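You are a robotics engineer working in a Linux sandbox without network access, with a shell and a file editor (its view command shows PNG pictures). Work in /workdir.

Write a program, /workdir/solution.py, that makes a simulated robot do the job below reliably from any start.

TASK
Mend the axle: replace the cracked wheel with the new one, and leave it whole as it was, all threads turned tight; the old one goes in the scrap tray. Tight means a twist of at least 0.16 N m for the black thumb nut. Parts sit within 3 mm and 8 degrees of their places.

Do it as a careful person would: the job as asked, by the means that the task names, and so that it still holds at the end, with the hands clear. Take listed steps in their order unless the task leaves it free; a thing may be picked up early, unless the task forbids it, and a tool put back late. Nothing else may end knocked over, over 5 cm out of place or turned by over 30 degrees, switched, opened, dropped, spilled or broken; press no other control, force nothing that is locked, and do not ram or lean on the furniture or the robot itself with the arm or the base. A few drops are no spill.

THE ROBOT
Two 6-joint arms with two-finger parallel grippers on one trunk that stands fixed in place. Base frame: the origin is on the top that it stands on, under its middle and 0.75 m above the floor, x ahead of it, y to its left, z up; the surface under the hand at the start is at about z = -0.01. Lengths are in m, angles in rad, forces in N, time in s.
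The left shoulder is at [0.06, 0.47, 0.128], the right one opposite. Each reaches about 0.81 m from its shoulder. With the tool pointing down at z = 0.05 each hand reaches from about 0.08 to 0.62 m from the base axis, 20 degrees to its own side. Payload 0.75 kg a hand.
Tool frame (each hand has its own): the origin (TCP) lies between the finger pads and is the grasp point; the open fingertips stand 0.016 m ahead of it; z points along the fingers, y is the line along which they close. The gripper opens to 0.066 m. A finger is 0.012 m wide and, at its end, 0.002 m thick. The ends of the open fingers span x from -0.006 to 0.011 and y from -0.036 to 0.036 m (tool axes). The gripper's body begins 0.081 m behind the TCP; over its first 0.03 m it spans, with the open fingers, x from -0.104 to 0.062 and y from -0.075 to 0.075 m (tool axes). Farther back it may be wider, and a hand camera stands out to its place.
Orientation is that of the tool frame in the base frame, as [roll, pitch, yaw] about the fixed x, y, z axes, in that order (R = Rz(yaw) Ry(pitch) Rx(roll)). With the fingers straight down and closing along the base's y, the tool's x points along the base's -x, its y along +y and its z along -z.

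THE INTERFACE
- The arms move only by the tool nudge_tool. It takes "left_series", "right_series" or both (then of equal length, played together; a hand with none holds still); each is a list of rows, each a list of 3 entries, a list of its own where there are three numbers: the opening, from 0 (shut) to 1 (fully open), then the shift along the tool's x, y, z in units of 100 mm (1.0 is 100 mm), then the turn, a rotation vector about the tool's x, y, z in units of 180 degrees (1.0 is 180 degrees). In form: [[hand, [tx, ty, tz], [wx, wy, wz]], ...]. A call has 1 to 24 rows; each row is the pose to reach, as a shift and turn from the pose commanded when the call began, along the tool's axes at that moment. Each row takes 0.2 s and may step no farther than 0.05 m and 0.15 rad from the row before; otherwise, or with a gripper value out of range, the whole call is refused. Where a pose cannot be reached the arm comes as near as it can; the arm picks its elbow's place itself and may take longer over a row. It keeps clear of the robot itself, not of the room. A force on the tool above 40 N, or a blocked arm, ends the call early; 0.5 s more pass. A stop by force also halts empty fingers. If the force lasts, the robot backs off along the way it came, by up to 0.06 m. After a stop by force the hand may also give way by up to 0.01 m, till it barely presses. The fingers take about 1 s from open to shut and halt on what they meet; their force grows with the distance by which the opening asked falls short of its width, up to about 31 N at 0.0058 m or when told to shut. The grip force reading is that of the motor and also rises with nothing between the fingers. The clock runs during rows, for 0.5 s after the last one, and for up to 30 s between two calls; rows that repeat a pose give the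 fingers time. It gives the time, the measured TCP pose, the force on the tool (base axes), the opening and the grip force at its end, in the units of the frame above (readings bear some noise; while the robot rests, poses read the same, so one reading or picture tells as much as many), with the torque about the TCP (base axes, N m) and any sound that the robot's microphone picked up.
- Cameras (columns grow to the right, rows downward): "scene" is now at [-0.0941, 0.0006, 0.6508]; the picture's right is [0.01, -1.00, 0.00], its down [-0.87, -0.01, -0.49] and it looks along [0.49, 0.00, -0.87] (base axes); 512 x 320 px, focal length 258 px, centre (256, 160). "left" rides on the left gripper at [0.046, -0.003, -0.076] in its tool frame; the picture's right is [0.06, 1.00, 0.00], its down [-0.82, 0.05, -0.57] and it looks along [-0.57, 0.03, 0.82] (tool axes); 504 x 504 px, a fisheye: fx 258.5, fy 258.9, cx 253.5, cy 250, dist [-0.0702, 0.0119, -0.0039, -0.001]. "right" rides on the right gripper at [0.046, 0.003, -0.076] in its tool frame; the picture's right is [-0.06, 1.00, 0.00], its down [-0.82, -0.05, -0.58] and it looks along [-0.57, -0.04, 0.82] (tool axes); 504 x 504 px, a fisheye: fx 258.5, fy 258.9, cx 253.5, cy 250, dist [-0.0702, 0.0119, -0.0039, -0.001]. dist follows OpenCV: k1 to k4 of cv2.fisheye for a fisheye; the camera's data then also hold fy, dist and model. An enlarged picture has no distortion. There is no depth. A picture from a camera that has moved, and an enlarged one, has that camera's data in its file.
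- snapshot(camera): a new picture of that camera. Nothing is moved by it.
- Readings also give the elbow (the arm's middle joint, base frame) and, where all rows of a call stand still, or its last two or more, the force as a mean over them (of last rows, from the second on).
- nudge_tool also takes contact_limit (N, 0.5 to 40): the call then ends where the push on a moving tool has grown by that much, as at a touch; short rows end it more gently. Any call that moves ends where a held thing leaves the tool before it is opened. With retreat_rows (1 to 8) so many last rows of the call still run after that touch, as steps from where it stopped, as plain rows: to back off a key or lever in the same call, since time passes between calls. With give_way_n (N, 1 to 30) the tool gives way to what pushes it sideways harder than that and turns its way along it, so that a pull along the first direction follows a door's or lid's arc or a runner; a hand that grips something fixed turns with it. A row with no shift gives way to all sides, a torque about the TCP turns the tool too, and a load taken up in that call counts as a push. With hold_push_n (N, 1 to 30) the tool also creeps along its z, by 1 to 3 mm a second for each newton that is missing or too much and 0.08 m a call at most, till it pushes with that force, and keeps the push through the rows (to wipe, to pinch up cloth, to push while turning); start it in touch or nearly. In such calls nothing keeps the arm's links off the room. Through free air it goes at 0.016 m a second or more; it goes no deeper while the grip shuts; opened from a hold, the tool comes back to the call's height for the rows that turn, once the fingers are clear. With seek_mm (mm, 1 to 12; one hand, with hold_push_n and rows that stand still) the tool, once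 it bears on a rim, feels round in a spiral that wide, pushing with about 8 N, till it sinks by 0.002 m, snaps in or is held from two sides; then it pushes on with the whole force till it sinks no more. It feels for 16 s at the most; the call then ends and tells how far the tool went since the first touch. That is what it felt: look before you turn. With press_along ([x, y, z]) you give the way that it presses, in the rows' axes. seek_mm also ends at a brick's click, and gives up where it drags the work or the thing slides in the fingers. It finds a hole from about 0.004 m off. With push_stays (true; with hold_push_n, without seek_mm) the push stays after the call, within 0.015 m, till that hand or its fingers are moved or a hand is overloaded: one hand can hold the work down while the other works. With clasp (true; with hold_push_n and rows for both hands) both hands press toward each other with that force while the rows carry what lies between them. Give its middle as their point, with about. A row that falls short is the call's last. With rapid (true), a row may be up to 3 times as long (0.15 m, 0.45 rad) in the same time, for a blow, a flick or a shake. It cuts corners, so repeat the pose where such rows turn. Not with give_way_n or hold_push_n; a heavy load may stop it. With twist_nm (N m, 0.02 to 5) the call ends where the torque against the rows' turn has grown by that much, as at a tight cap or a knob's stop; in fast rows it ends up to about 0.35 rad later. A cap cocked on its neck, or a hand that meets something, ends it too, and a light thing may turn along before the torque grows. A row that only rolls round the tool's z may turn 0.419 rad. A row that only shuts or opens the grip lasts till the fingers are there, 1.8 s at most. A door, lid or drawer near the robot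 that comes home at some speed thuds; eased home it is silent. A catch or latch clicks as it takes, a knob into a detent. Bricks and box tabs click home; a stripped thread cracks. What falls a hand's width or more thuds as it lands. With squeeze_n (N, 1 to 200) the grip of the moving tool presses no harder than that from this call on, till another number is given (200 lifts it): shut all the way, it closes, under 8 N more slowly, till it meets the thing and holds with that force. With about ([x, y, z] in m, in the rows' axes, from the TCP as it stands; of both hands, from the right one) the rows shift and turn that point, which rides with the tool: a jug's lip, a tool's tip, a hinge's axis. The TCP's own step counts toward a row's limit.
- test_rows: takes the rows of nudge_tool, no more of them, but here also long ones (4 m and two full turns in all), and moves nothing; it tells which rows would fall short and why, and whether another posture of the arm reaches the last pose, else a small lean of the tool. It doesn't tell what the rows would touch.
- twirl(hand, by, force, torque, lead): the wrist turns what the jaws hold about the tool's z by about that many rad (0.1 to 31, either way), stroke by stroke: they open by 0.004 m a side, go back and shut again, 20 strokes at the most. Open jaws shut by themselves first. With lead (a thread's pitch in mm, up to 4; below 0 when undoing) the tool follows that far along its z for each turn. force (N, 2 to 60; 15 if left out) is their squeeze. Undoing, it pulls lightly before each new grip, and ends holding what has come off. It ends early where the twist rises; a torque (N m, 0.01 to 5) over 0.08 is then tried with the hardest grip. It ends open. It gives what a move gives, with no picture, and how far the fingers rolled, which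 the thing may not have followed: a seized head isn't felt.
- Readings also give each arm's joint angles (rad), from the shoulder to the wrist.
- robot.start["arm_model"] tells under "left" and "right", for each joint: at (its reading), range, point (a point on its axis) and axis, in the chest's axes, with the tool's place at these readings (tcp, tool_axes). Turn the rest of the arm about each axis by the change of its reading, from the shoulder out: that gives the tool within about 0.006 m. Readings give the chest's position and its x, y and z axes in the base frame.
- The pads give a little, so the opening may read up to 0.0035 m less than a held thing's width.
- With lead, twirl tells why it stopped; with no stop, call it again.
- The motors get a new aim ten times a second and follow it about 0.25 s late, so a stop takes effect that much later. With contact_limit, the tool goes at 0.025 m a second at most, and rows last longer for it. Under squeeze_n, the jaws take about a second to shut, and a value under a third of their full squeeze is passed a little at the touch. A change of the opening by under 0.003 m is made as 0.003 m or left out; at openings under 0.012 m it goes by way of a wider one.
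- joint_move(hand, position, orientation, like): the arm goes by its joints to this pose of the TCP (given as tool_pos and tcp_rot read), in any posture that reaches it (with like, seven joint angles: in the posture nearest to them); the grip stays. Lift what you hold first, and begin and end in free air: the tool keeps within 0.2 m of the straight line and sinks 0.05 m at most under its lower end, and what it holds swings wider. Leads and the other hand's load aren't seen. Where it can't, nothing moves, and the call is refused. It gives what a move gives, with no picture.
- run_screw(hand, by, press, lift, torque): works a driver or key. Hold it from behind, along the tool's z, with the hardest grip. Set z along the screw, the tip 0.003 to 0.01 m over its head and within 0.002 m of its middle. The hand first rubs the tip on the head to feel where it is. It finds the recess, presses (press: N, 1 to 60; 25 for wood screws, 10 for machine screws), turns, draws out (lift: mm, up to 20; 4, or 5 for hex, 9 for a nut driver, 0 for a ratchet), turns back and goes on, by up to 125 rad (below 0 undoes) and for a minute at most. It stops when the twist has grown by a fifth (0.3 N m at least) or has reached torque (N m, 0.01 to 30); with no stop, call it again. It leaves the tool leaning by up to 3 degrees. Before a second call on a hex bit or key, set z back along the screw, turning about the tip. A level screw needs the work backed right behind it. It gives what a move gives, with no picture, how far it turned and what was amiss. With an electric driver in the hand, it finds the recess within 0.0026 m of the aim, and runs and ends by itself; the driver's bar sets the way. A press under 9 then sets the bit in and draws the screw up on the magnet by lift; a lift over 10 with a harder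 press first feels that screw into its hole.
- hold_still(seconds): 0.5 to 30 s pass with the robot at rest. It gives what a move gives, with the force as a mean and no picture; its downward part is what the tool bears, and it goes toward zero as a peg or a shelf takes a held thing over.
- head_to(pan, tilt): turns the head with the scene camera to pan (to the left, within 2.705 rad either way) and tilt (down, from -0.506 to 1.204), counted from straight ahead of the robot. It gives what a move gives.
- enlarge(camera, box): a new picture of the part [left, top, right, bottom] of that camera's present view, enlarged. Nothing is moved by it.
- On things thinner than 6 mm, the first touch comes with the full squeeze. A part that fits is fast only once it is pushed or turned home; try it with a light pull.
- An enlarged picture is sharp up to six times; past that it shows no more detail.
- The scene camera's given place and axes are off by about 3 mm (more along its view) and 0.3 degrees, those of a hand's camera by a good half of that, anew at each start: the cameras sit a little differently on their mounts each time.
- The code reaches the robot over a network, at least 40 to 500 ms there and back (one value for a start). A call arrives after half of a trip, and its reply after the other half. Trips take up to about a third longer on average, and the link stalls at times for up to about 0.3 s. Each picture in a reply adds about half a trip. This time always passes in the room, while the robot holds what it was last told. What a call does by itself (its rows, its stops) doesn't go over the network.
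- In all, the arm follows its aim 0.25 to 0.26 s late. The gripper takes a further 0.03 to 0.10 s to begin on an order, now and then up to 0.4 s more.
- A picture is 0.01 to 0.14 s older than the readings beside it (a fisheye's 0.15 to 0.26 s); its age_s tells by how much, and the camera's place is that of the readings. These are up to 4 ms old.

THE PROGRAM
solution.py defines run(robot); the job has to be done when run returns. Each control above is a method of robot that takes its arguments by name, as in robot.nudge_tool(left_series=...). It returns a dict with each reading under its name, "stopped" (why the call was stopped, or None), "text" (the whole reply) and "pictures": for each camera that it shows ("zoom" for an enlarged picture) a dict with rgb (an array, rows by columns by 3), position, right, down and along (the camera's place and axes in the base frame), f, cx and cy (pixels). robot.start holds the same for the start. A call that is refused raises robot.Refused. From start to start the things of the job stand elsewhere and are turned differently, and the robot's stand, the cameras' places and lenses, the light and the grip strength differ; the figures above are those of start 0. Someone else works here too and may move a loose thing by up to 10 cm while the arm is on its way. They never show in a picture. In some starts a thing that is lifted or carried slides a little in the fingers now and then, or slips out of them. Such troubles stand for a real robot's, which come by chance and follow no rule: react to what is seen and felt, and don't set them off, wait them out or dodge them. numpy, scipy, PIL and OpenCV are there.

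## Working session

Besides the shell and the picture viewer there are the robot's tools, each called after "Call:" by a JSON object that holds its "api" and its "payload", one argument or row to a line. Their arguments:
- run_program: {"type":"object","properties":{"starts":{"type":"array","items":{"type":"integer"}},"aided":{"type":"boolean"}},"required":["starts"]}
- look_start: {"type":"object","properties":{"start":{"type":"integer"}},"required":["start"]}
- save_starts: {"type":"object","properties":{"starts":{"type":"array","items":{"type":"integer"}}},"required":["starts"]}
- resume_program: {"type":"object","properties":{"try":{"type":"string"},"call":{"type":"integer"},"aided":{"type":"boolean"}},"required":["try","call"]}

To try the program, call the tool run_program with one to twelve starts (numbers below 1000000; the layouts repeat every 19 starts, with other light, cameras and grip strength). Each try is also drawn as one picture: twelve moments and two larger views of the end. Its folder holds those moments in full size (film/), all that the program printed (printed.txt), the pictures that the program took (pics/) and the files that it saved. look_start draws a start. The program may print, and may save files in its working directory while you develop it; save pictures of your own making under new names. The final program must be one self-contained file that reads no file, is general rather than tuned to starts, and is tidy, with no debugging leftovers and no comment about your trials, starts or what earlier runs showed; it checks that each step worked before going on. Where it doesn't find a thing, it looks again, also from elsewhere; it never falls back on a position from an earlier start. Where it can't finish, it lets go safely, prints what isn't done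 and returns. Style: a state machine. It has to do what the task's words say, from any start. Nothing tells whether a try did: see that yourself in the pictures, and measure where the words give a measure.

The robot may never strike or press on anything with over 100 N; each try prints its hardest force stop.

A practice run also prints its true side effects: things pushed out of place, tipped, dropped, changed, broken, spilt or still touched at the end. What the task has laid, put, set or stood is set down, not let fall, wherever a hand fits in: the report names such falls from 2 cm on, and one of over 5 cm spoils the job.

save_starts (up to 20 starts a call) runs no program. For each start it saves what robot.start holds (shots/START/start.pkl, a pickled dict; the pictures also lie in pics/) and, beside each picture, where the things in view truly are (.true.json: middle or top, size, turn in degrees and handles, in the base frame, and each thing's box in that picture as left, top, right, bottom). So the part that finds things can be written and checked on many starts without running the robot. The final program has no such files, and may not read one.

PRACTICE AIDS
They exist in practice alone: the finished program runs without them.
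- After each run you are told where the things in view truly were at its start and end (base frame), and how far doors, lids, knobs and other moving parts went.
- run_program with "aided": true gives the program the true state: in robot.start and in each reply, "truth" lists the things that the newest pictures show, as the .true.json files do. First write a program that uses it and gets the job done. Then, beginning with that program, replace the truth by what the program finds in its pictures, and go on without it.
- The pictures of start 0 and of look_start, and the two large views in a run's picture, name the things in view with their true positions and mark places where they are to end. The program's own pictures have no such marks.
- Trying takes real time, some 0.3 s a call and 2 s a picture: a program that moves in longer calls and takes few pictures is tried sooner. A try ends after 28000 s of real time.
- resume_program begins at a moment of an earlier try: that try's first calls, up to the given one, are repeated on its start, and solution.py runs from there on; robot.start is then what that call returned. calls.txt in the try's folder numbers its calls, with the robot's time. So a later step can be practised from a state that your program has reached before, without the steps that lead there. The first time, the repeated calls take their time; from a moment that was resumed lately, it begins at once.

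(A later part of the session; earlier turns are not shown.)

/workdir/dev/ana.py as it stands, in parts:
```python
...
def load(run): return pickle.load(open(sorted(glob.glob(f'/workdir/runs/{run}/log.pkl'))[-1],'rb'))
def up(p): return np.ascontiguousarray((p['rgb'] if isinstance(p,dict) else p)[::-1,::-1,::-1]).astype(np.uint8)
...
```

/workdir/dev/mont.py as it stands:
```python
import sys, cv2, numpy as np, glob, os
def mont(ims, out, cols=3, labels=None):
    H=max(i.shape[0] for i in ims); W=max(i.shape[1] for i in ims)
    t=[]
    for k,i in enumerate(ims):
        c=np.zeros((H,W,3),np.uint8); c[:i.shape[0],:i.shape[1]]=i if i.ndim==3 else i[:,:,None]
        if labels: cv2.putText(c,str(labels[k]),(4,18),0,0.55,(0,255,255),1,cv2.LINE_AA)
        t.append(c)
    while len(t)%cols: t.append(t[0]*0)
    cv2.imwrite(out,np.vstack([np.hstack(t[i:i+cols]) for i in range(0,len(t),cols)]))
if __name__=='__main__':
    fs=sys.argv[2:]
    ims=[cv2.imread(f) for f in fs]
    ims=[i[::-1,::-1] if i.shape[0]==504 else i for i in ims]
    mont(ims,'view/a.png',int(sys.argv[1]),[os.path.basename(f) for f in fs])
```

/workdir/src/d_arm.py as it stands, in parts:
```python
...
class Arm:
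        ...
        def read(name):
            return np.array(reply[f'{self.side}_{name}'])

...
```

View /workdir/view/a.png

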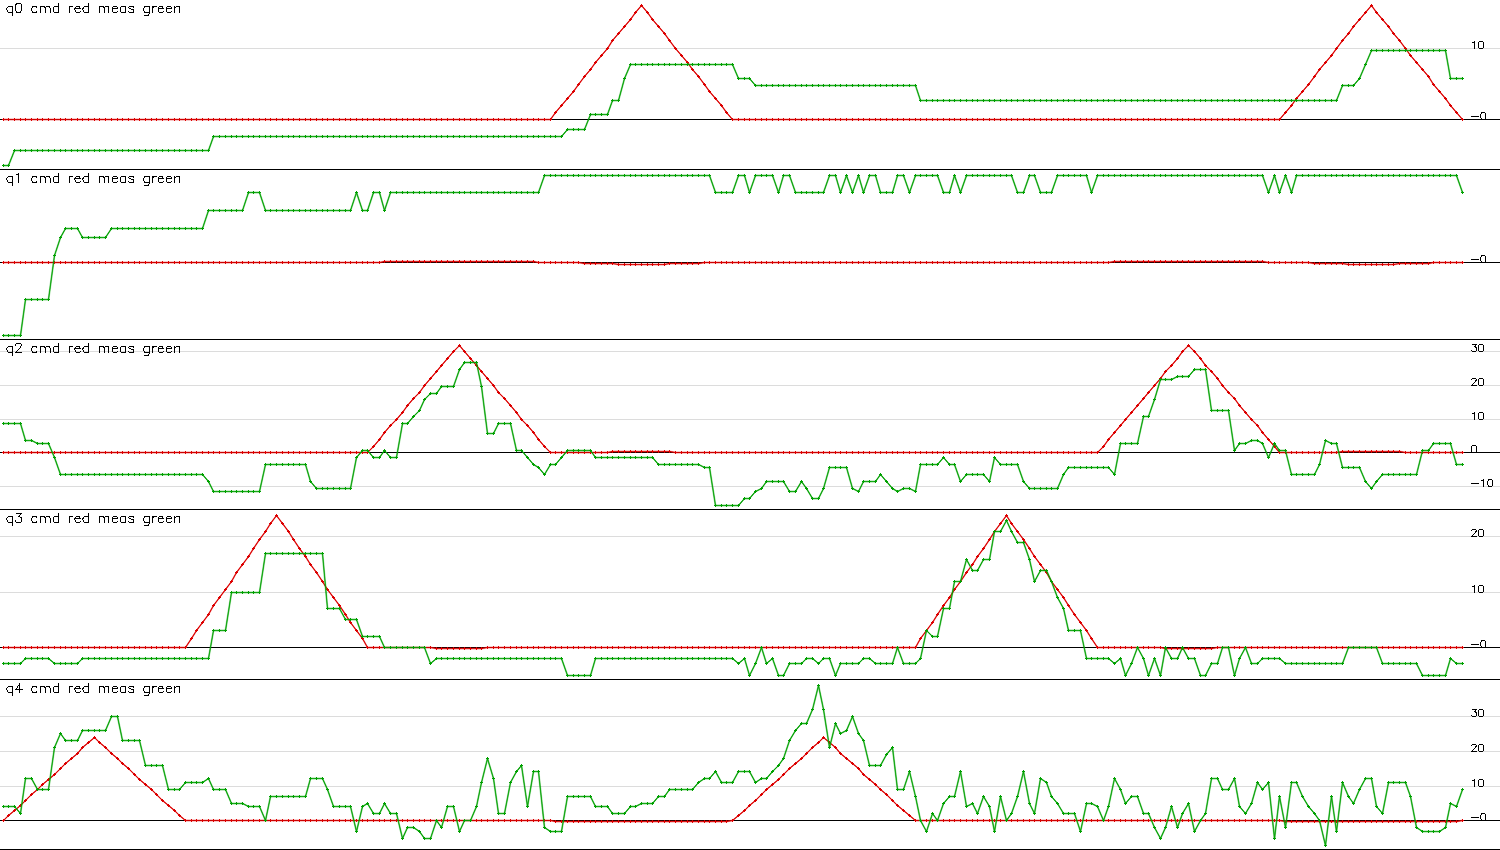

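```bash
cd /workdir && ls . src dev runs && cat src/a_head.py src/b_shapes.py src/c_vision.py
```

```text
.:
dev
pics
runs
shots
solution.py
src
start0
view

dev:
ana.py
base.py
e1.py
e2.py
e3.py
e4.py
e5.py
geo.py
hooks.py
kin.py
mont.py
util.py
vis.py

runs:
002_start10
004_start0
005_start0
006_start15
006_start34
007_start13
008_start13
009_start13

src:
a_head.py
b_shapes.py
c_vision.py
d_arm.py
"""Mend the axle: take off cap, thumb nut, spacer and dust shield, swap the wheel, and put them back.

Every part is round, so each is located by fitting its circles to the edges in a hand camera's
picture. Each arm first calibrates its joint and camera errors against the assembled axle.
A state machine then works through the steps; each state checks its result before the next begins.
"""
from dataclasses import dataclass

import cv2
import numpy as np
from scipy.optimize import least_squares
from scipy.spatial.transform import Rotation

MM = 1e-3
UP = np.array([0.0, 0.0, 1.0])
FLAT = np.array([1.0, 1.0, 0.0])
FINGERS_DOWN = np.diag([-1.0, 1.0, -1.0])
FULL_OPENING = 0.066
FINGERTIP = 0.016


def unit(v):
    return v / np.maximum(np.linalg.norm(v, axis=-1, keepdims=True), 1e-12)


def rotation(vector):
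    return cv2.Rodrigues(np.asarray(vector, float))[0]


def rotation_vector(matrix):
    return Rotation.from_matrix(matrix).as_rotvec()


def turn_between(a, b):
    cross = np.cross(a, b)
    return rotation(unit(cross) * np.arctan2(np.linalg.norm(cross), a @ b))


def flat_distance(a, b):
    return np.linalg.norm((np.asarray(a) - b)[..., :2], axis=-1)


class Trouble(Exception):
    """A step did not work out."""


# ---------------------------------------------------------------------------------------------
# Shapes, in mm along and round a part's axis, counted from its underside


@dataclass(frozen=True)
class Shape:
    rings: tuple = ()   # circular edges: radius, height
    walls: tuple = ()   # cylinders whose sides show: radius, from, to
    solids: tuple = ()  # tubes that hide what is behind them: inner, outer, from, to

    def __add__(self, other):
        return Shape(self.rings + other.rings, self.walls + other.walls, self.solids + other.solids)

    def raised(self, by):
        return Shape(tuple((r, h + by) for r, h in self.rings),
                     tuple((r, a + by, b + by) for r, a, b in self.walls),
                     tuple((q, r, a + by, b + by) for q, r, a, b in self.solids))


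RIM_SHAPE = Shape(((55.8, 26.9), (64.55, 27), (55.8, 1)), ((16, 24, 41),),
                  ((0, 15.6, 0, 42), (55.8, 64.5, 1, 26.9), (65, 71, 3, 25), (65, 75, 7, 20)))
SHIELD_SHAPE = Shape(((21.1, 0.2), (21.1, 8.6)), ((21, 1, 8),), ((0, 20.6, 0.3, 8.6),))
SPACER_SHAPE = Shape(((10, 0), (10, 10)), ((10, 1, 9),), ((0, 10, 0, 10),))
NUT_SHAPE = Shape(((15.8, 0), (15.8, 14)), ((16, 1, 13),), ((0, 15.7, 0.3, 14),))
CAP_SHAPE = Shape(((9, 0), (9.1, 12), (6, 15)), ((9, 1, 11),), ((0, 8.9, 0, 12), (0, 5.9, 12, 15)))
STACK_SHAPE = (RIM_SHAPE + SHIELD_SHAPE.raised(42) + SPACER_SHAPE.raised(51.2) + NUT_SHAPE.raised(61.3)
               + CAP_SHAPE.raised(81))


# ---------------------------------------------------------------------------------------------
# Pictures


class Camera:
    """A pinhole or fisheye camera at a place in the base frame."""

    def __init__(self, data, position, axes):
        self.position, self.axes = position, axes
        self.focal = np.array([data['f'], data.get('fy', data['f'])])
        self.centre = np.array([data['cx'], data['cy']]) - 0.5
        self.distortion = data['dist'] if data.get('model') == 'fisheye' else None

    def _bend(self, angle):
        square, k = angle * angle, self.distortion
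        return angle * (1 + square * (k[0] + square * (k[1] + square * (k[2] + square * k[3]))))

    def project(self, points):
        local = (points - self.position) @ self.axes.T
        if self.distortion is None:
            scale = 1 / np.maximum(local[..., 2], 1e-4)
        else:
            off = np.maximum(np.hypot(local[..., 0], local[..., 1]), 1e-9)
            scale = self._bend(np.minimum(np.arctan2(off, local[..., 2]), 1.4)) / off
        return self.centre + self.focal * local[..., :2] * scale[..., None]

    def ray(self, pixels):
        plane = (np.asarray(pixels, float) - self.centre) / self.focal
        if self.distortion is None:
            return unit(np.concatenate([plane, np.ones_like(plane[..., :1])], -1)) @ self.axes
        angles = np.linspace(0, 1.4, 400)
        angle = np.interp(np.linalg.norm(plane, axis=-1, keepdims=True), self._bend(angles), angles)
        return np.concatenate([unit(plane) * np.sin(angle), np.cos(angle)], -1) @ self.axes

    def on_level(self, pixels, height):
        ray = self.ray(pixels)
        return self.position + ray * (height - self.position[2]) / np.minimum(ray[..., 2:], -1e-3)


class View(Camera):
    """A picture with its camera; `clear` marks the pixels that the robot's own hand leaves free."""

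    def __init__(self, data, position, axes):
        super().__init__(data, position, axes)
        self.image = cv2.GaussianBlur(np.asarray(data['rgb'], np.float32), (0, 0), 1.0)
        self.clear = np.ones(self.image.shape[:2], np.float32)


def sample(image, pixels):
    grid = np.clip(pixels, -1e4, 1e4).reshape(-1, pixels.shape[-2], 2).astype(np.float32)
    values = cv2.remap(image, grid[..., 0], grid[..., 1], cv2.INTER_LINEAR)
    return values.reshape(pixels.shape[:-1] + image.shape[2:])


@dataclass
class Sighting:
    base: np.ndarray    # middle of the underside
    axis: np.ndarray
    quality: float      # share of the expected outline that shows as an edge


def outline(camera, shape, base, axis, spacing=4.0):
    """Points and tangents of the edges of a shape that the camera can see."""
    toward = camera.position - base
    x = unit(toward - axis * (toward @ axis) + 1e-9)
    frame = np.array([x, np.cross(axis, x), axis])
    eye = frame @ toward / MM
    step = spacing * np.linalg.norm(eye) / camera.focal[0]
    points, tangents = [], []
    for radius, height in shape.rings:
        count = int(np.clip(2 * np.pi * radius / step, 24, 160))
        a = (np.arange(count) + 0.5) * 2 * np.pi / count
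        points.append(np.c_[radius * np.cos(a), radius * np.sin(a), np.full(count, height)])
        tangents.append(np.c_[-np.sin(a), np.cos(a), np.zeros(count)])
    for radius, low, high in shape.walls:
        if eye[0] > 1.05 * radius:
            a = np.arccos(radius / eye[0])
            count = int(np.clip((high - low) * unit(eye)[0] / step, 1, 60))
            heights = low + (high - low) * (np.arange(count) + 0.5) / count
            for side in (a, -a):
                points.append(np.c_[np.tile([radius * np.cos(side), radius * np.sin(side)], (count, 1)), heights])
                tangents.append(np.tile(UP, (count, 1)))
    points, tangents = np.vstack(points), np.vstack(tangents)
    sight = eye - points
    nearest = -(points * sight)[:, :2].sum(1) / np.maximum((sight[:, :2] ** 2).sum(1), 1e-9)

    def radius_at(t):
        return np.linalg.norm((points + sight * t[:, None])[:, :2], axis=1)

    seen, margin = np.ones(len(points), bool), 0.25
    for inner, outer, low, high in shape.solids:
        ends = (np.array([[low + margin], [high - margin]]) - points[:, 2]) / (sight[:, 2] + 1e-9)
        enter, leave = np.maximum(ends.min(0), 0), ends.max(0)
        seen &= ~((leave > enter) & (radius_at(np.clip(nearest, enter, leave)) < outer - margin)
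                  & (np.maximum(radius_at(enter), radius_at(leave)) > inner + margin))
    return base + points[seen] @ frame * MM, tangents[seen] @ frame, frame


def outline_pixels(camera, points, tangents):
    pixels = camera.project(points)
    along = unit(camera.project(points + 1e-4 * tangents) - pixels)
    return pixels, along, along[:, ::-1] * [1, -1]


def nearest_edges(view, pixels, along, across, reach):
    """For each outline pixel: the offset of the likeliest edge, its weight, and whether it is in clear view."""
    steps = np.arange(-reach - 1, reach + 1.01, 0.5)
    lines = pixels[:, None] + across[:, None] * steps[:, None]
    profile = sum(sample(view.image, lines + along[:, None] * shift) for shift in (-1.5, 0, 1.5)) / 3
    clear = sample(view.clear, lines).min(1) > 0.99
    slope, steps = np.linalg.norm(profile[:, 2:] - profile[:, :-2], axis=2), steps[1:-1]
    inner = slope[:, 1:-1]
    peaks = (inner >= slope[:, :-2]) & (inner > slope[:, 2:])
    score = peaks * inner / (inner + 6) * np.exp(-0.5 * (steps[1:-1] / (0.6 * reach)) ** 2)
    rows, best = np.arange(len(pixels)), score.argmax(1) + 1
    before, top, after = slope[rows, best - 1], slope[rows, best], slope[rows, best + 1]
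    offset = steps[best] + 0.25 * (before - after) / np.minimum(before - 2 * top + after, -1e-6)
    weight = clear * peaks.any(1) * top ** 2 / (top ** 2 + 16)
    return np.clip(offset, -reach, reach), weight, clear


def fit_shape(view, shape, base, axis, reaches=(8, 6, 4, 3, 2, 2), shift_sd=0.02, tilt_sd=0.1):
    """Move and tilt a shape until its outline lies on the picture's edges."""
    first_base, first_axis, quality = base, axis, 0.0
    prior = 1 / np.r_[np.broadcast_to(shift_sd, 3), tilt_sd, tilt_sd] ** 2
    for reach in reaches:
        points, tangents, frame = outline(view, shape, base, axis)
        if len(points) < 8:
            return Sighting(base, axis, 0.0)
        pixels, along, across = outline_pixels(view, points, tangents)
        offset, weight, clear = nearest_edges(view, pixels, along, across, reach)
        motions = list(np.eye(3)) + [np.cross(pivot, points - base) for pivot in frame[:2]]
        effect = np.stack([((view.project(points + 1e-5 * m) - pixels) * across).sum(1) for m in motions], 1) / 1e-5
        way_back = np.r_[first_base - base, frame[:2] @ np.cross(axis, first_axis)]
        change = np.zeros(5)
        for scale in np.maximum(0.5, 0.5 * reach * 0.75 ** np.arange(6)):
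            trust = weight / (1 + ((offset - effect @ change) / scale) ** 2) ** 2
            change = np.linalg.solve(effect.T @ (effect * trust[:, None]) + np.diag(prior),
                                     effect.T @ (trust * offset) + prior * way_back)
        base, axis = base + change[:3], rotation(change[3:] @ frame[:2]) @ axis
        quality = weight[np.abs(offset - effect @ change) < 1].sum() / max(clear.sum(), 0.4 * len(clear))
    return Sighting(base, axis, quality)


def fit_near(view, shape, base, axis, within, **options):
    """Slide the outline over the picture by up to `within` metres, then fit it where it matches best."""
    points, tangents, _ = outline(view, shape, base, axis, 8.0)
    pixels, _, across = outline_pixels(view, points, tangents)
    middle = points.mean(0)
    reach = within * view.focal[0] / np.linalg.norm(middle - view.position)
    step = max(1.5, reach / 25)
    smooth = cv2.GaussianBlur(view.image, (0, 0), 0.5 * step)
    slopes = [cv2.Sobel(smooth, -1, *d) * view.clear[..., None] * step / 16 for d in ((1, 0), (0, 1))]
    line = np.arange(-reach, reach + step, step)
    shifts = np.stack(np.meshgrid(line, line), -1).reshape(-1, 2)
    trial = pixels + shifts[:, None]
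    strength = np.linalg.norm(sum(sample(s, trial) * across[:, [i]].astype(np.float32)
                                  for i, s in enumerate(slopes)), axis=2)
    score = (strength / (strength + 4)).mean(1)
    found, pixel = [], view.project(middle)
    for _ in range(3):
        shift = shifts[score.argmax()]
        score[np.linalg.norm(shifts - shift, axis=1) < 2.5 * step] = 0
        swing = turn_between(view.ray(pixel), view.ray(pixel + shift))
        moved = base + view.position + swing @ (middle - view.position) - middle
        found.append(fit_shape(view, shape, moved, axis, **options))
    return max(found, key=lambda sighting: sighting.quality)


def blueness(image):
    r, g, b = np.moveaxis(image, -1, 0)
    return ((b - r) / (b + r + 20) > 0.25) & (g > 1.15 * r)


def redness(image):
    r, g, b = np.moveaxis(image, -1, 0)
    return (r - np.maximum(g, b)) / (r + 15) > 0.45


def blobs(mask, least):
    """Middles of a mask's patches, largest first."""
    _, _, stats, middles = cv2.connectedComponentsWithStats(mask.astype(np.uint8))
    areas = stats[1:, cv2.CC_STAT_AREA]
    return [middles[1 + i] for i in np.argsort(-areas) if areas[i] >= least]


def find_stack(view, table):
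    """The assembled axle, sought from its blue cap; `table` is the rough height of the table."""
    best = Sighting(np.zeros(3), UP, 0.0)
    for pixel in blobs(blueness(view.image) * view.clear, 25)[:3]:
        cap = view.on_level(pixel, table + 0.149)
        if np.linalg.norm(cap - view.position) > 0.6:
            continue
        leaning = [(0, 0)] + [(t * np.cos(a), t * np.sin(a)) for t, n in ((0.05, 6), (0.1, 10))
                              for a in np.arange(n) * 2 * np.pi / n]
        for lean in leaning:
            axis = unit(np.r_[lean, 1.0])
            found = fit_shape(view, STACK_SHAPE, cap - 0.089 * axis, axis, (12, 9, 6, 4, 3, 2, 2))
            best = max(best, found, key=lambda sighting: sighting.quality)
            if best.quality > 0.62:
                return best
    return best
```

```bash
cd /workdir && cat src/d_arm.py dev/hooks.py dev/e4.py dev/ana.py
```

```text
# ---------------------------------------------------------------------------------------------
# Arms


class Chain:
    """The kinematics of one arm, as its motors read them."""

    JOINTS = [0, 1, 3, 4, 5, 6]

    def __init__(self, start, side):
        model, chest = start['arm_model'][side], np.array(start['chest position'])
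        self.zero = np.array(model['at'])[self.JOINTS]
        self.limits = np.array(model['range'])[self.JOINTS]
        self.points = np.array(model['point'])[self.JOINTS] + chest
        self.axes = unit(np.array(model['axis'])[self.JOINTS])
        self.tool = np.array(model['tcp']) + chest
        self.tool_axes = Rotation.from_matrix(np.array(model['tool_axes']).T).as_matrix()
        self.shoulder = self.points[1]

    def unfold(self, angles):
        """Tool position, tool axes and Jacobian at these joint angles."""
        turn, shift, axes, points = np.eye(3), np.zeros(3), [], []
        for axis, point, angle in zip(self.axes, self.points, angles - self.zero):
            axes.append(turn @ axis)
            points.append(turn @ point + shift)
            joint = rotation(axis * angle)
            shift, turn = shift + turn @ (point - joint @ point), turn @ joint
        position = turn @ self.tool + shift
        return position, turn @ self.tool_axes, np.hstack([np.cross(axes, position - points), axes]).T

    def pose(self, angles):
        return self.unfold(angles)[:2]

    def solve(self, position, axes, angles):
        """Joint angles near the given ones that reach a pose, or None."""
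        for _ in range(40):
            here, here_axes, jacobian = self.unfold(angles)
            miss = np.r_[position - here, rotation_vector(axes @ here_axes.T)]
            if np.abs(miss).max() < 1e-6:
                return angles
            step = np.linalg.solve(jacobian.T @ jacobian + 1e-7 * np.eye(6), jacobian.T @ miss)
            angles = angles + step * min(1, 0.3 / np.abs(step).max())
        return None


class Arm:
    """One arm with its hand camera. Poses are true ones: the readings with the calibrated errors put right."""

    # How far a joint's aim has to lead before friction lets the joint follow.
    LEAD = np.array([4.0, 7.5, 3.0, 0.5, 1.5, 2.5]) * 1e-3
    # Expected size of the errors: joint zeros, sag of three joints, camera shift, camera turn.
    ERROR_SD = np.r_[[0.06] * 6, [0.03] * 3, [0.002] * 3, [0.004] * 3]

    def __init__(self, robot, side):
        self.robot, self.side = robot, side
        self.sign = 1 if side == 'left' else -1
        self.chain = Chain(robot.start, side)
        self.errors = np.zeros(len(self.ERROR_SD))
        self.opening = FULL_OPENING
        self.aim = self.chain.zero
        self.note(robot.start)
        self.lens = robot.start['pictures'][side]
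        position, axes = self.chain.pose(self.angles)
        lens_axes = np.array([self.lens[key] for key in ('right', 'down', 'along')])
        self.mount = axes.T @ (self.lens['position'] - position)
        self.mount_axes = Rotation.from_matrix(lens_axes @ axes).as_matrix()

    def note(self, reply):
        """Take the readings from a reply."""
        def read(name):
            return np.array(reply[f'{self.side}_{name}'])

        coarse = read('joint angles')[Chain.JOINTS]
        fine = self.chain.solve(read('tool_pos'), Rotation.from_euler('xyz', read('tcp_rot')).as_matrix(), coarse)
        self.angles = coarse if fine is None else fine
        self.aim = np.clip(self.aim, self.angles - self.LEAD, self.angles + self.LEAD)
        self.width, self.force, self.moment = float(read('gripper_width')), read('ft_force'), read('moment')
        return reply

    def joint_errors(self, angles, errors):
        sagging = [1, 2, 4]
        offsets = errors[:6].copy()
        offsets[sagging] -= errors[6:9] * self.chain.unfold(angles)[2][2, sagging]
        return offsets

    def true_pose(self, angles, errors):
        return self.chain.pose(angles + self.joint_errors(angles, errors))

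    def camera_pose(self, position, axes, errors):
        return position + axes @ (self.mount + errors[9:12]), self.mount_axes @ (axes @ rotation(errors[12:15])).T

    @property
    def pose(self):
        return self.true_pose(self.angles, self.errors)

    def angles_for(self, position, axes, near):
        """The readings at which the tool truly has this pose, or None if it is out of reach."""
        true = self.chain.solve(position, axes, near + self.errors[:6])
        if true is None:
            return None
        angles = true - self.joint_errors(true - self.joint_errors(true, self.errors), self.errors)
        inside = np.all((angles > self.chain.limits[:, 0]) & (angles < self.chain.limits[:, 1]))
        return angles if inside else None

    def outward(self, point):
        return unit((point - self.chain.shoulder) * FLAT)

    def facing(self, point, lean=0.0, yaw=0.0):
        """Tool axes over a point: fingers down, leaning away from the shoulder, camera on the shoulder's side."""
        x, y, _ = self.outward(point)
        return rotation(UP * (np.arctan2(y, x) + yaw)) @ rotation([0, -lean, 0]) @ FINGERS_DOWN

    def play(self, aims, **options):
        """Send joint aims as rows of nudge_tool."""
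        for first in range(0, len(aims), 24):
            origin, origin_axes = self.chain.pose(self.aim)
            rows = []
            for self.aim in aims[first:first + 24]:
                position, axes = self.chain.pose(self.aim)
                rows.append([self.opening / FULL_OPENING, (origin_axes.T @ (position - origin) / 0.1).tolist(),
                             (rotation_vector(origin_axes.T @ axes) / np.pi).tolist()])
            reply = self.note(self.robot.nudge_tool(**{f'{self.side}_series': rows}, **options))
            if reply['stopped']:
                break
        return reply

    def move(self, position, axes=None, speed=0.1, **options):
        """Go along a straight line, each joint's aim leading by what its friction takes."""
        start, start_axes = self.pose
        turn = np.zeros(3) if axes is None else rotation_vector(axes @ start_axes.T)
        count = int(max(np.linalg.norm(position - start) / (0.2 * speed), np.linalg.norm(turn) / 0.08)) + 1
        angles, lead, aims = self.angles, self.aim - self.angles, []
        for t in np.arange(1, count + 1) / count:
            t = t * t * (3 - 2 * t)
            before = angles
            angles = self.angles_for(start + t * (position - start), rotation(t * turn) @ start_axes, before)
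            if angles is None:
                raise Trouble(f'the {self.side} arm cannot reach {np.round(position, 3)}')
            change = angles - before
            lead = np.clip(lead + change * np.abs(change) / 1e-3, -self.LEAD, self.LEAD)
            aims.append(angles + lead)
        return self.play(aims, **options)

    def settle(self, position, axes, within=0.5 * MM, tries=8, **options):
        """Move, and correct until the tool stands within a tolerance (twice that in height)."""
        for _ in range(tries):
            reply = self.move(position, axes, **options)
            here, here_axes = self.pose
            if reply['stopped'] or (np.linalg.norm((position - here) * [1, 1, 0.5]) < within
                                    and np.linalg.norm(rotation_vector(axes @ here_axes.T)) < 20 * within):
                break
        return reply

    def set_opening(self, width, **options):
        self.opening = float(np.clip(width, 0, FULL_OPENING))
        return self.play([self.aim] * 3, **options)

    def view_of(self, picture):
        return View(picture, *self.camera_pose(*self.pose, self.errors))

    def look(self):
        return self.view_of(self.robot.snapshot(camera=self.side)['pictures'][self.side])

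    def look_at(self, point, radius):
        """An enlarged picture of what lies within a radius of a point."""
        camera = Camera(self.lens, *self.camera_pose(*self.pose, self.errors))
        half = np.clip(camera.focal[0] * radius / np.linalg.norm(point - camera.position), 42, 110)
        size = np.array(self.lens['rgb'].shape[1::-1])
        middle = np.clip(camera.project(point), half, size - half)
        box = [int(edge) for edge in np.r_[middle - half, middle + half]]
        return self.view_of(self.robot.enlarge(camera=self.side, box=box)['pictures']['zoom'])


def calibrate(records):
    """Fit the arms' errors so that all sightings of the axle agree; returns the axle's place.

    A record is an arm, its joint readings, and a point on the axle and its direction in the camera's frame.
    """
    arms = list(dict.fromkeys(record[0] for record in records))
    scale = np.r_[[0.01] * 3, np.tile(Arm.ERROR_SD, len(arms))]

    def unpack(x):
        return x[:3], dict(zip(arms, x[3:].reshape(len(arms), -1)))

    def misses(x):
        place, errors = unpack(x)
        rows = [x[3:] / scale[3:]]
        for arm, angles, point, axis in records:
            eye, eye_axes = arm.camera_pose(*arm.true_pose(angles, errors[arm]), errors[arm])
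            rows += [(eye + point @ eye_axes - place) / (0.4 * MM), (axis @ eye_axes)[:2] / 0.003]
        return np.concatenate(rows)

    guess = np.concatenate([np.zeros(3)] + [arm.errors for arm in arms])
    guess[:3] = misses(guess)[-5:-2] * 0.4 * MM
    place, errors = unpack(least_squares(misses, guess, x_scale=scale, loss='soft_l1', f_scale=2, ftol=1e-5).x)
    for arm in arms:
        arm.errors = errors[arm]
    return place



# ---- dev hooks
import pickle, traceback
np.set_printoptions(precision=2, suppress=True, linewidth=200)
class Spy:
    def __init__(s, robot):
        s._r = robot; s.start = robot.start; s.Refused = robot.Refused; s.n = 0; s.log = []; s.views = []; s.truth = {}; s.last = robot.start; s.tag = ''
        s._truth(robot.start)
    def _truth(s, rep):
        s.now = {th['name']: th for th in rep.get('truth') or [] if 'centre' in th}
        s.truth.update(s.now)
    def __getattr__(s, name):
        def call(**kw):
            rep = getattr(s._r, name)(**kw); s.n += 1; s._truth(rep)
            if 'clock' in rep: s.last = rep
            s.log.append((s.n, name, kw, {k: v for k, v in rep.items() if k != 'pictures'}))
            extra = [l for l in rep['text'].split('\n') if not l.startswith(('clock', 'left_', 'right_', 'chest', 'head pan', 'left joints allow', 'right joints allow', 'taken')) and 'times; it has' not in l]
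            if extra or rep['stopped']: print(f'  <{s.n} {name}>', rep['stopped'] or '', ' | '.join(extra))
            return rep
        return call
    def save(s):
        pickle.dump(dict(log=s.log, views=s.views, start=s.start), open('log.pkl', 'wb'))
_view_of = Arm.view_of
def view_of(self, picture):
    v = _view_of(self, picture); r = self.robot
    r.views.append(dict(n=r.n, tag=r.tag, side=self.side, pic=picture, pos=v.position, axes=v.axes, angles=self.angles, errors=self.errors.copy(), pose=self.pose, width=self.width, truth=dict(r.now)))
    return v
Arm.view_of = view_of
def show(arm, tag='', target=None):
    r = arm.robot; p, R = arm.pose
    print(f"[{r.n}] {tag} t={r.last['clock']} p={p*1e3}" + (f" miss={(p-target)*1e3}" if target is not None else '') + f" F={arm.force} M={arm.moment} w={arm.width*1e3:.1f} gf={r.last[arm.side+'_finger_force']}")
def tr(robot, name):
    t = robot.now.get(name)
    print('    truth', name, t and (t['centre'], t['yaw'], t['tilt']))
def calib_all(robot, arms):
    for a in arms.values():
        p = np.array([0.27, 0.40 * a.sign, 0.26]); a.move(p, a.facing(p))
    axle = np.array(robot.truth['cracked wheel']['centre']) - [0, 0, 0.021]
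    records = []
    for a in sorted(arms.values(), key=lambda a: -flat_distance(axle, a.chain.shoulder)):
        u = a.outward(axle); v = np.cross(UP, u)
        for du, dv, dz, lean, yaw in [(-0.06, 0, 0.16, 0.2, 0), (-0.06, 0, 0.135, 0, 1.5), (-0.06, 0, 0.135, 0, -1.5), (-0.12, 0, 0.13, 0, 0), (-0.12, 0, 0.09, 0.35, 0), (-0.04, 0, 0.135, 0, 0), (0, 0, 0.135, 0.3, 0)]:
            p = axle + u * du + v * dv + UP * dz
            a.move(p, a.facing(axle, lean, yaw)); robot.tag = 'calib'
            view = a.look_at(axle + 0.04 * UP, 0.075); s = find_stack(view, axle[2] - 0.06)
            print(a.side, (s.base + 0.06 * s.axis - axle - 0.06 * UP) * 1e3, np.degrees(s.axis[:2]), round(s.quality, 2), view.focal[0])
            if s.quality > 0.5:
                records.append((a, a.angles, view.axes @ (s.base + 0.06 * s.axis - view.position), view.axes @ s.axis))
                axle = calibrate(records) - 0.06 * UP
        print(axle * 1e3, np.degrees(a.errors[:9]), a.errors[9:12] * 1e3, np.degrees(a.errors[12:]))
        p = np.array([0.27, 0.40 * a.sign, 0.26]); a.move(p, a.facing(p))
        for w in [0.066, 0.04, 0.02, 0.0]:
            a.set_opening(w); robot.tag = 'fingers'; show(a); a.look(); a.look_at(a.pose[0], 0.04)
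        a.set_opening(0.066)
    print('STATE', repr(dict(axle=axle.tolist(), **{h: a.errors.tolist() for h, a in arms.items()})), robot.n)
    return axle

def run(robot):
    robot = Spy(robot)
    try:
        arms = {h: Arm(robot, h) for h in ('left', 'right')}
        axle = calib_all(robot, arms)
        a = min(arms.values(), key=lambda a: flat_distance(axle, a.chain.shoulder))
        R = a.facing(axle)
        for dz in [0.135, 0.115, 0.0965]:
            p = axle + dz * UP
            for i in range(6):
                a.move(p, R); show(a, 'settle', p)
            view = a.look_at(axle + 0.05 * UP, 0.07); s = find_stack(view, axle[2] - 0.06)
            print(a.side, (s.base + 0.06 * s.axis - axle - 0.06 * UP) * 1e3, np.degrees(s.axis[:2]), round(s.quality, 2), view.focal[0])
        a.set_opening(0); show(a, 'shut', p); robot.tag = 'cap'; a.look_at(p, 0.02); tr(robot, 'blue axle cap')
        for k in range(1, 11):
            q = p + k * 0.003 * UP; a.move(q, R); show(a, 'pull', q)
        a.look_at(q, 0.02); tr(robot, 'blue axle cap'); a.look()
    finally:
        robot.save()
import sys; sys.path.insert(0,'/workdir/dev')
import pickle, glob, numpy as np, cv2
from mont import mont
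src=''.join(open(f).read() for f in sorted(glob.glob('/workdir/src/*.py')))
exec(compile(src,'core','exec'))
np.set_printoptions(precision=2, suppress=True, linewidth=200)
def load(run): return pickle.load(open(sorted(glob.glob(f'/workdir/runs/{run}/log.pkl'))[-1],'rb'))
def up(p): return np.ascontiguousarray((p['rgb'] if isinstance(p,dict) else p)[::-1,::-1,::-1]).astype(np.uint8)
def mkview(v): return View(v['pic'],v['pos'],v['axes'])
def draw(view, items, scale=1, rgb=None):
    im = cv2.resize(np.clip(view.image if rgb is None else rgb,0,255).astype(np.uint8), None, fx=scale, fy=scale, interpolation=cv2.INTER_CUBIC)
    c,_=cv2.findContours(cv2.resize((view.clear<0.5).astype(np.uint8),None,fx=scale,fy=scale),cv2.RETR_LIST,cv2.CHAIN_APPROX_SIMPLE); cv2.drawContours(im,c,-1,(255,0,255),1)
    for shape, base, axis in items:
        P,T,F = outline(view, shape, base, axis, 7)
        for u in (view.project(P) + .5) * scale - .5:
            if np.abs(u).max() < 5000: cv2.circle(im, tuple(np.round(u * 16).astype(int)), 8, (0, 255, 0), -1, cv2.LINE_AA, 4)
    return up(im)
def rd(rep,h): return np.array(rep[h+'_tool_pos']), Rotation.from_euler('xyz',rep[h+'_tcp_rot']).as_matrix()
COL=[(0,0,220),(0,160,0),(220,0,0),(0,160,220),(200,0,200),(100,100,100)]
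def plot(series,W=1500,H=240,grid=None,title=''):
    S=np.array(series,float); lo,hi=np.nanmin(S),np.nanmax(S); im=np.full((H,W,3),255,np.uint8)
    Y=lambda y:H-5-(y-lo)/(hi-lo+1e-9)*(H-10)
    if grid:
        for g in np.arange(np.ceil(lo/grid),hi/grid)*grid:
            cv2.line(im,(0,int(Y(g))),(W,int(Y(g))),(0,0,0) if abs(g)<1e-9 else (220,220,220)); cv2.putText(im,'%g'%g,(W-30,int(Y(g))),0,0.35,(0,0,0))
    for s,c in zip(S,COL):
        pts=np.c_[np.arange(len(s))*(W-35)/len(s)+3,Y(s)].astype(np.int32); cv2.polylines(im,[pts],False,c,1,cv2.LINE_AA)
        for q in pts: cv2.circle(im,tuple(int(x) for x in q),1,c,-1)
    cv2.putText(im,title,(5,12),0,0.45,(0,0,0)); im[-1]=0
    return im
```

```bash
cd /workdir && cat runs/007*/printed.txt | cut -c1-220 | grep -v settle | tail -32; cat dev/mont.py; cat > /tmp/a.py <<'E'
exec(open('dev/ana.py').read())
L=load('007*')
V=[v for v in L['views'] if v['tag'] in('fingers',) and v['side']=='right']
print([(v['n'],v['tag'],v['width']) for v in V])
C=[v for v in L['views'] if v['tag']=='cap']
mont([up(v['pic']) for v in V[:8]+C+V[-1:]],'view/a.png',cols=4)
E
python /tmp/a.py
```

```text
[25]  t=46.0 p=[267.91 404.92 260.32] F=[2.4 0.  2.7] M=[-0.08 -0.04 -0.04] w=20.0 gf=0.2
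[28]  t=47.8 p=[268.33 404.73 260.02] F=[ 3.7 -0.7  2.1] M=[-0.04 -0.04  0.09] w=0.0 gf=25.5
right [-4.35  0.01 -9.04] [-1.01 -0.24] 0.72 599.6
right [ 0.59  3.14 -0.21] [ 0.29 -0.63] 0.68 348.3
right [ 0.17 -0.78  0.51] [ 0.03 -0.16] 0.67 326.2
right [-0.09  0.86  0.95] [0.14 0.15] 0.74 687.8
right [-1.35 -4.67 -0.1 ] [-1.13 -2.55] 0.34 643.6
right [0.39 0.53 1.5 ] [-0.06  0.14] 0.72 528.8
right [0.28 0.77 0.09] [-0.08 -0.38] 0.77 172.8
[270.82  -2.4   60.14] [ 0.33 -0.86  0.29  0.16  1.74  2.54 -0.46 -0.42  0.76] [-0.72  1.48 -0.87] [-0.15 -0.11 -0.  ]
[48]  t=88.2 p=[ 268.25 -403.27  259.39] F=[-0.1  0.1 -0.8] M=[ 0.06 -0.07  0.  ] w=65.9 gf=0.1
[51]  t=90.2 p=[ 268.35 -403.37  259.4 ] F=[0.9 1.  1.5] M=[ 0.01  0.08 -0.04] w=40.0 gf=0.1
[54]  t=92.1 p=[ 268.55 -403.57  259.4 ] F=[1.8 1.1 0.5] M=[-0.01  0.07 -0.05] w=20.0 gf=0.0
[57]  t=93.9 p=[ 268.65 -403.67  259.4 ] F=[1.2 1.2 0.6] M=[-0.01  0.1  -0.03] w=0.0 gf=25.4
STATE {'axle': [0.27082284712656757, -0.0023980784819822806, 0.06014179053629211], 'left': [0.02789098647432964, -0.006141179171662589, -0.0015340059510223019, -0.047838316513939265, 0.0285744567275968, 0.052702444114433
right [-0.79 -1.7   0.31] [-0.11 -0.19] 0.76 397.4
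right [-0.37 -1.01  0.6 ] [-0.16 -0.17] 0.75 407.0
right [-0.7  -1.05  0.98] [-0.06 -0.13] 0.73 426.9
[82] shut t=117.9 p=[270.    -3.41 157.87] miss=[-0.82 -1.01  1.22] F=[-1.7 -4.6 -0.8] M=[ 0.05 -0.02  0.03] w=15.7 gf=33.1
    truth blue axle cap ([0.28, -0.003, 0.142], -92.0, 0)
[84] pull t=118.9 p=[270.    -3.41 157.97] miss=[-0.82 -1.01 -1.68] F=[-3.8 -8.4 -4.5] M=[ 0.09 -0.09  0.04] w=15.7 gf=33.0
[85] pull t=119.7 p=[270.01  -3.3  157.94] miss=[-0.82 -0.9  -4.7 ] F=[-5.1 -9.4 -8.3] M=[ 0.21 -0.14  0.05] w=15.7 gf=32.9
  <86 nudge_tool>  heard: pop
[86] pull t=120.6 p=[270.86  -2.89 164.55] miss=[ 0.03 -0.49 -1.09] F=[-2.9 -4.6 -3.7] M=[ 0.03 -0.01  0.  ] w=15.7 gf=33.4
[87] pull t=121.4 p=[271.5   -1.19 170.67] miss=[0.68 1.21 2.03] F=[-0.5  0.3 -2.6] M=[-0.03  0.04 -0.05] w=15.7 gf=33.1
[88] pull t=122.2 p=[271.19  -1.33 173.35] miss=[0.37 1.06 1.71] F=[-0.3  0.1 -3.7] M=[ 0.08 -0.02 -0.08] w=15.7 gf=32.4
[89] pull t=123.1 p=[270.66  -2.1  177.76] miss=[-0.16  0.3   3.12] F=[-2.7 -5.9 -4.2] M=[ 0.11  0.03 -0.04] w=15.7 gf=32.7
[90] pull t=123.9 p=[270.45  -2.93 179.75] miss=[-0.37 -0.53  2.11] F=[-3.7 -6.9 -3.2] M=[ 0.09 -0.03 -0.09] w=15.7 gf=33.2
[91] pull t=124.7 p=[270.42  -2.79 183.82] miss=[-0.4  -0.4   3.18] F=[ -4.6 -10.2  -4.1] M=[ 0.06 -0.03  0.01] w=15.7 gf=32.9
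[92] pull t=125.5 p=[270.72  -1.89 184.22] miss=[-0.1   0.51  0.58] F=[-5.  -9.8 -3.5] M=[ 0.07 -0.07  0.02] w=15.7 gf=33.4
[93] pull t=126.4 p=[271.79  -2.53 188.12] miss=[ 0.97 -0.13  1.48] F=[-3.7 -7.7 -4.5] M=[0.03 0.06 0.08] w=15.7 gf=33.4
    truth blue axle cap ([0.282, -0.002, 0.172], -92.0, 0)
import sys, cv2, numpy as np, glob, os
def mont(ims, out, cols=3, labels=None):
    H=max(i.shape[0] for i in ims); W=max(i.shape[1] for i in ims)
    t=[]
    for k,i in enumerate(ims):
        c=np.zeros((H,W,3),np.uint8); c[:i.shape[0],:i.shape[1]]=i if i.ndim==3 else i[:,:,None]
        if labels: cv2.putText(c,str(labels[k]),(4,18),0,0.55,(0,255,255),1,cv2.LINE_AA)
        t.append(c)
    while len(t)%cols: t.append(t[0]*0)
    cv2.imwrite(out,np.vstack([np.hstack(t[i:i+cols]) for i in range(0,len(t),cols)]))
if __name__=='__main__':
    fs=sys.argv[2:]
    ims=[cv2.imread(f) for f in fs]
    ims=[i[::-1,::-1] if i.shape[0]==504 else i for i in ims]
    mont(ims,'view/a.png',int(sys.argv[1]),[os.path.basename(f) for f in fs])
[(49, 'fingers', 0.0659), (50, 'fingers', 0.0659), (52, 'fingers', 0.04), (53, 'fingers', 0.04), (55, 'fingers', 0.02), (56, 'fingers', 0.02), (58, 'fingers', 0.0), (59, 'fingers', 0.0), (67, 'fingers', 0.0656), (74, 'fingers', 0.0656), (81, 'fingers', 0.0656)]
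```

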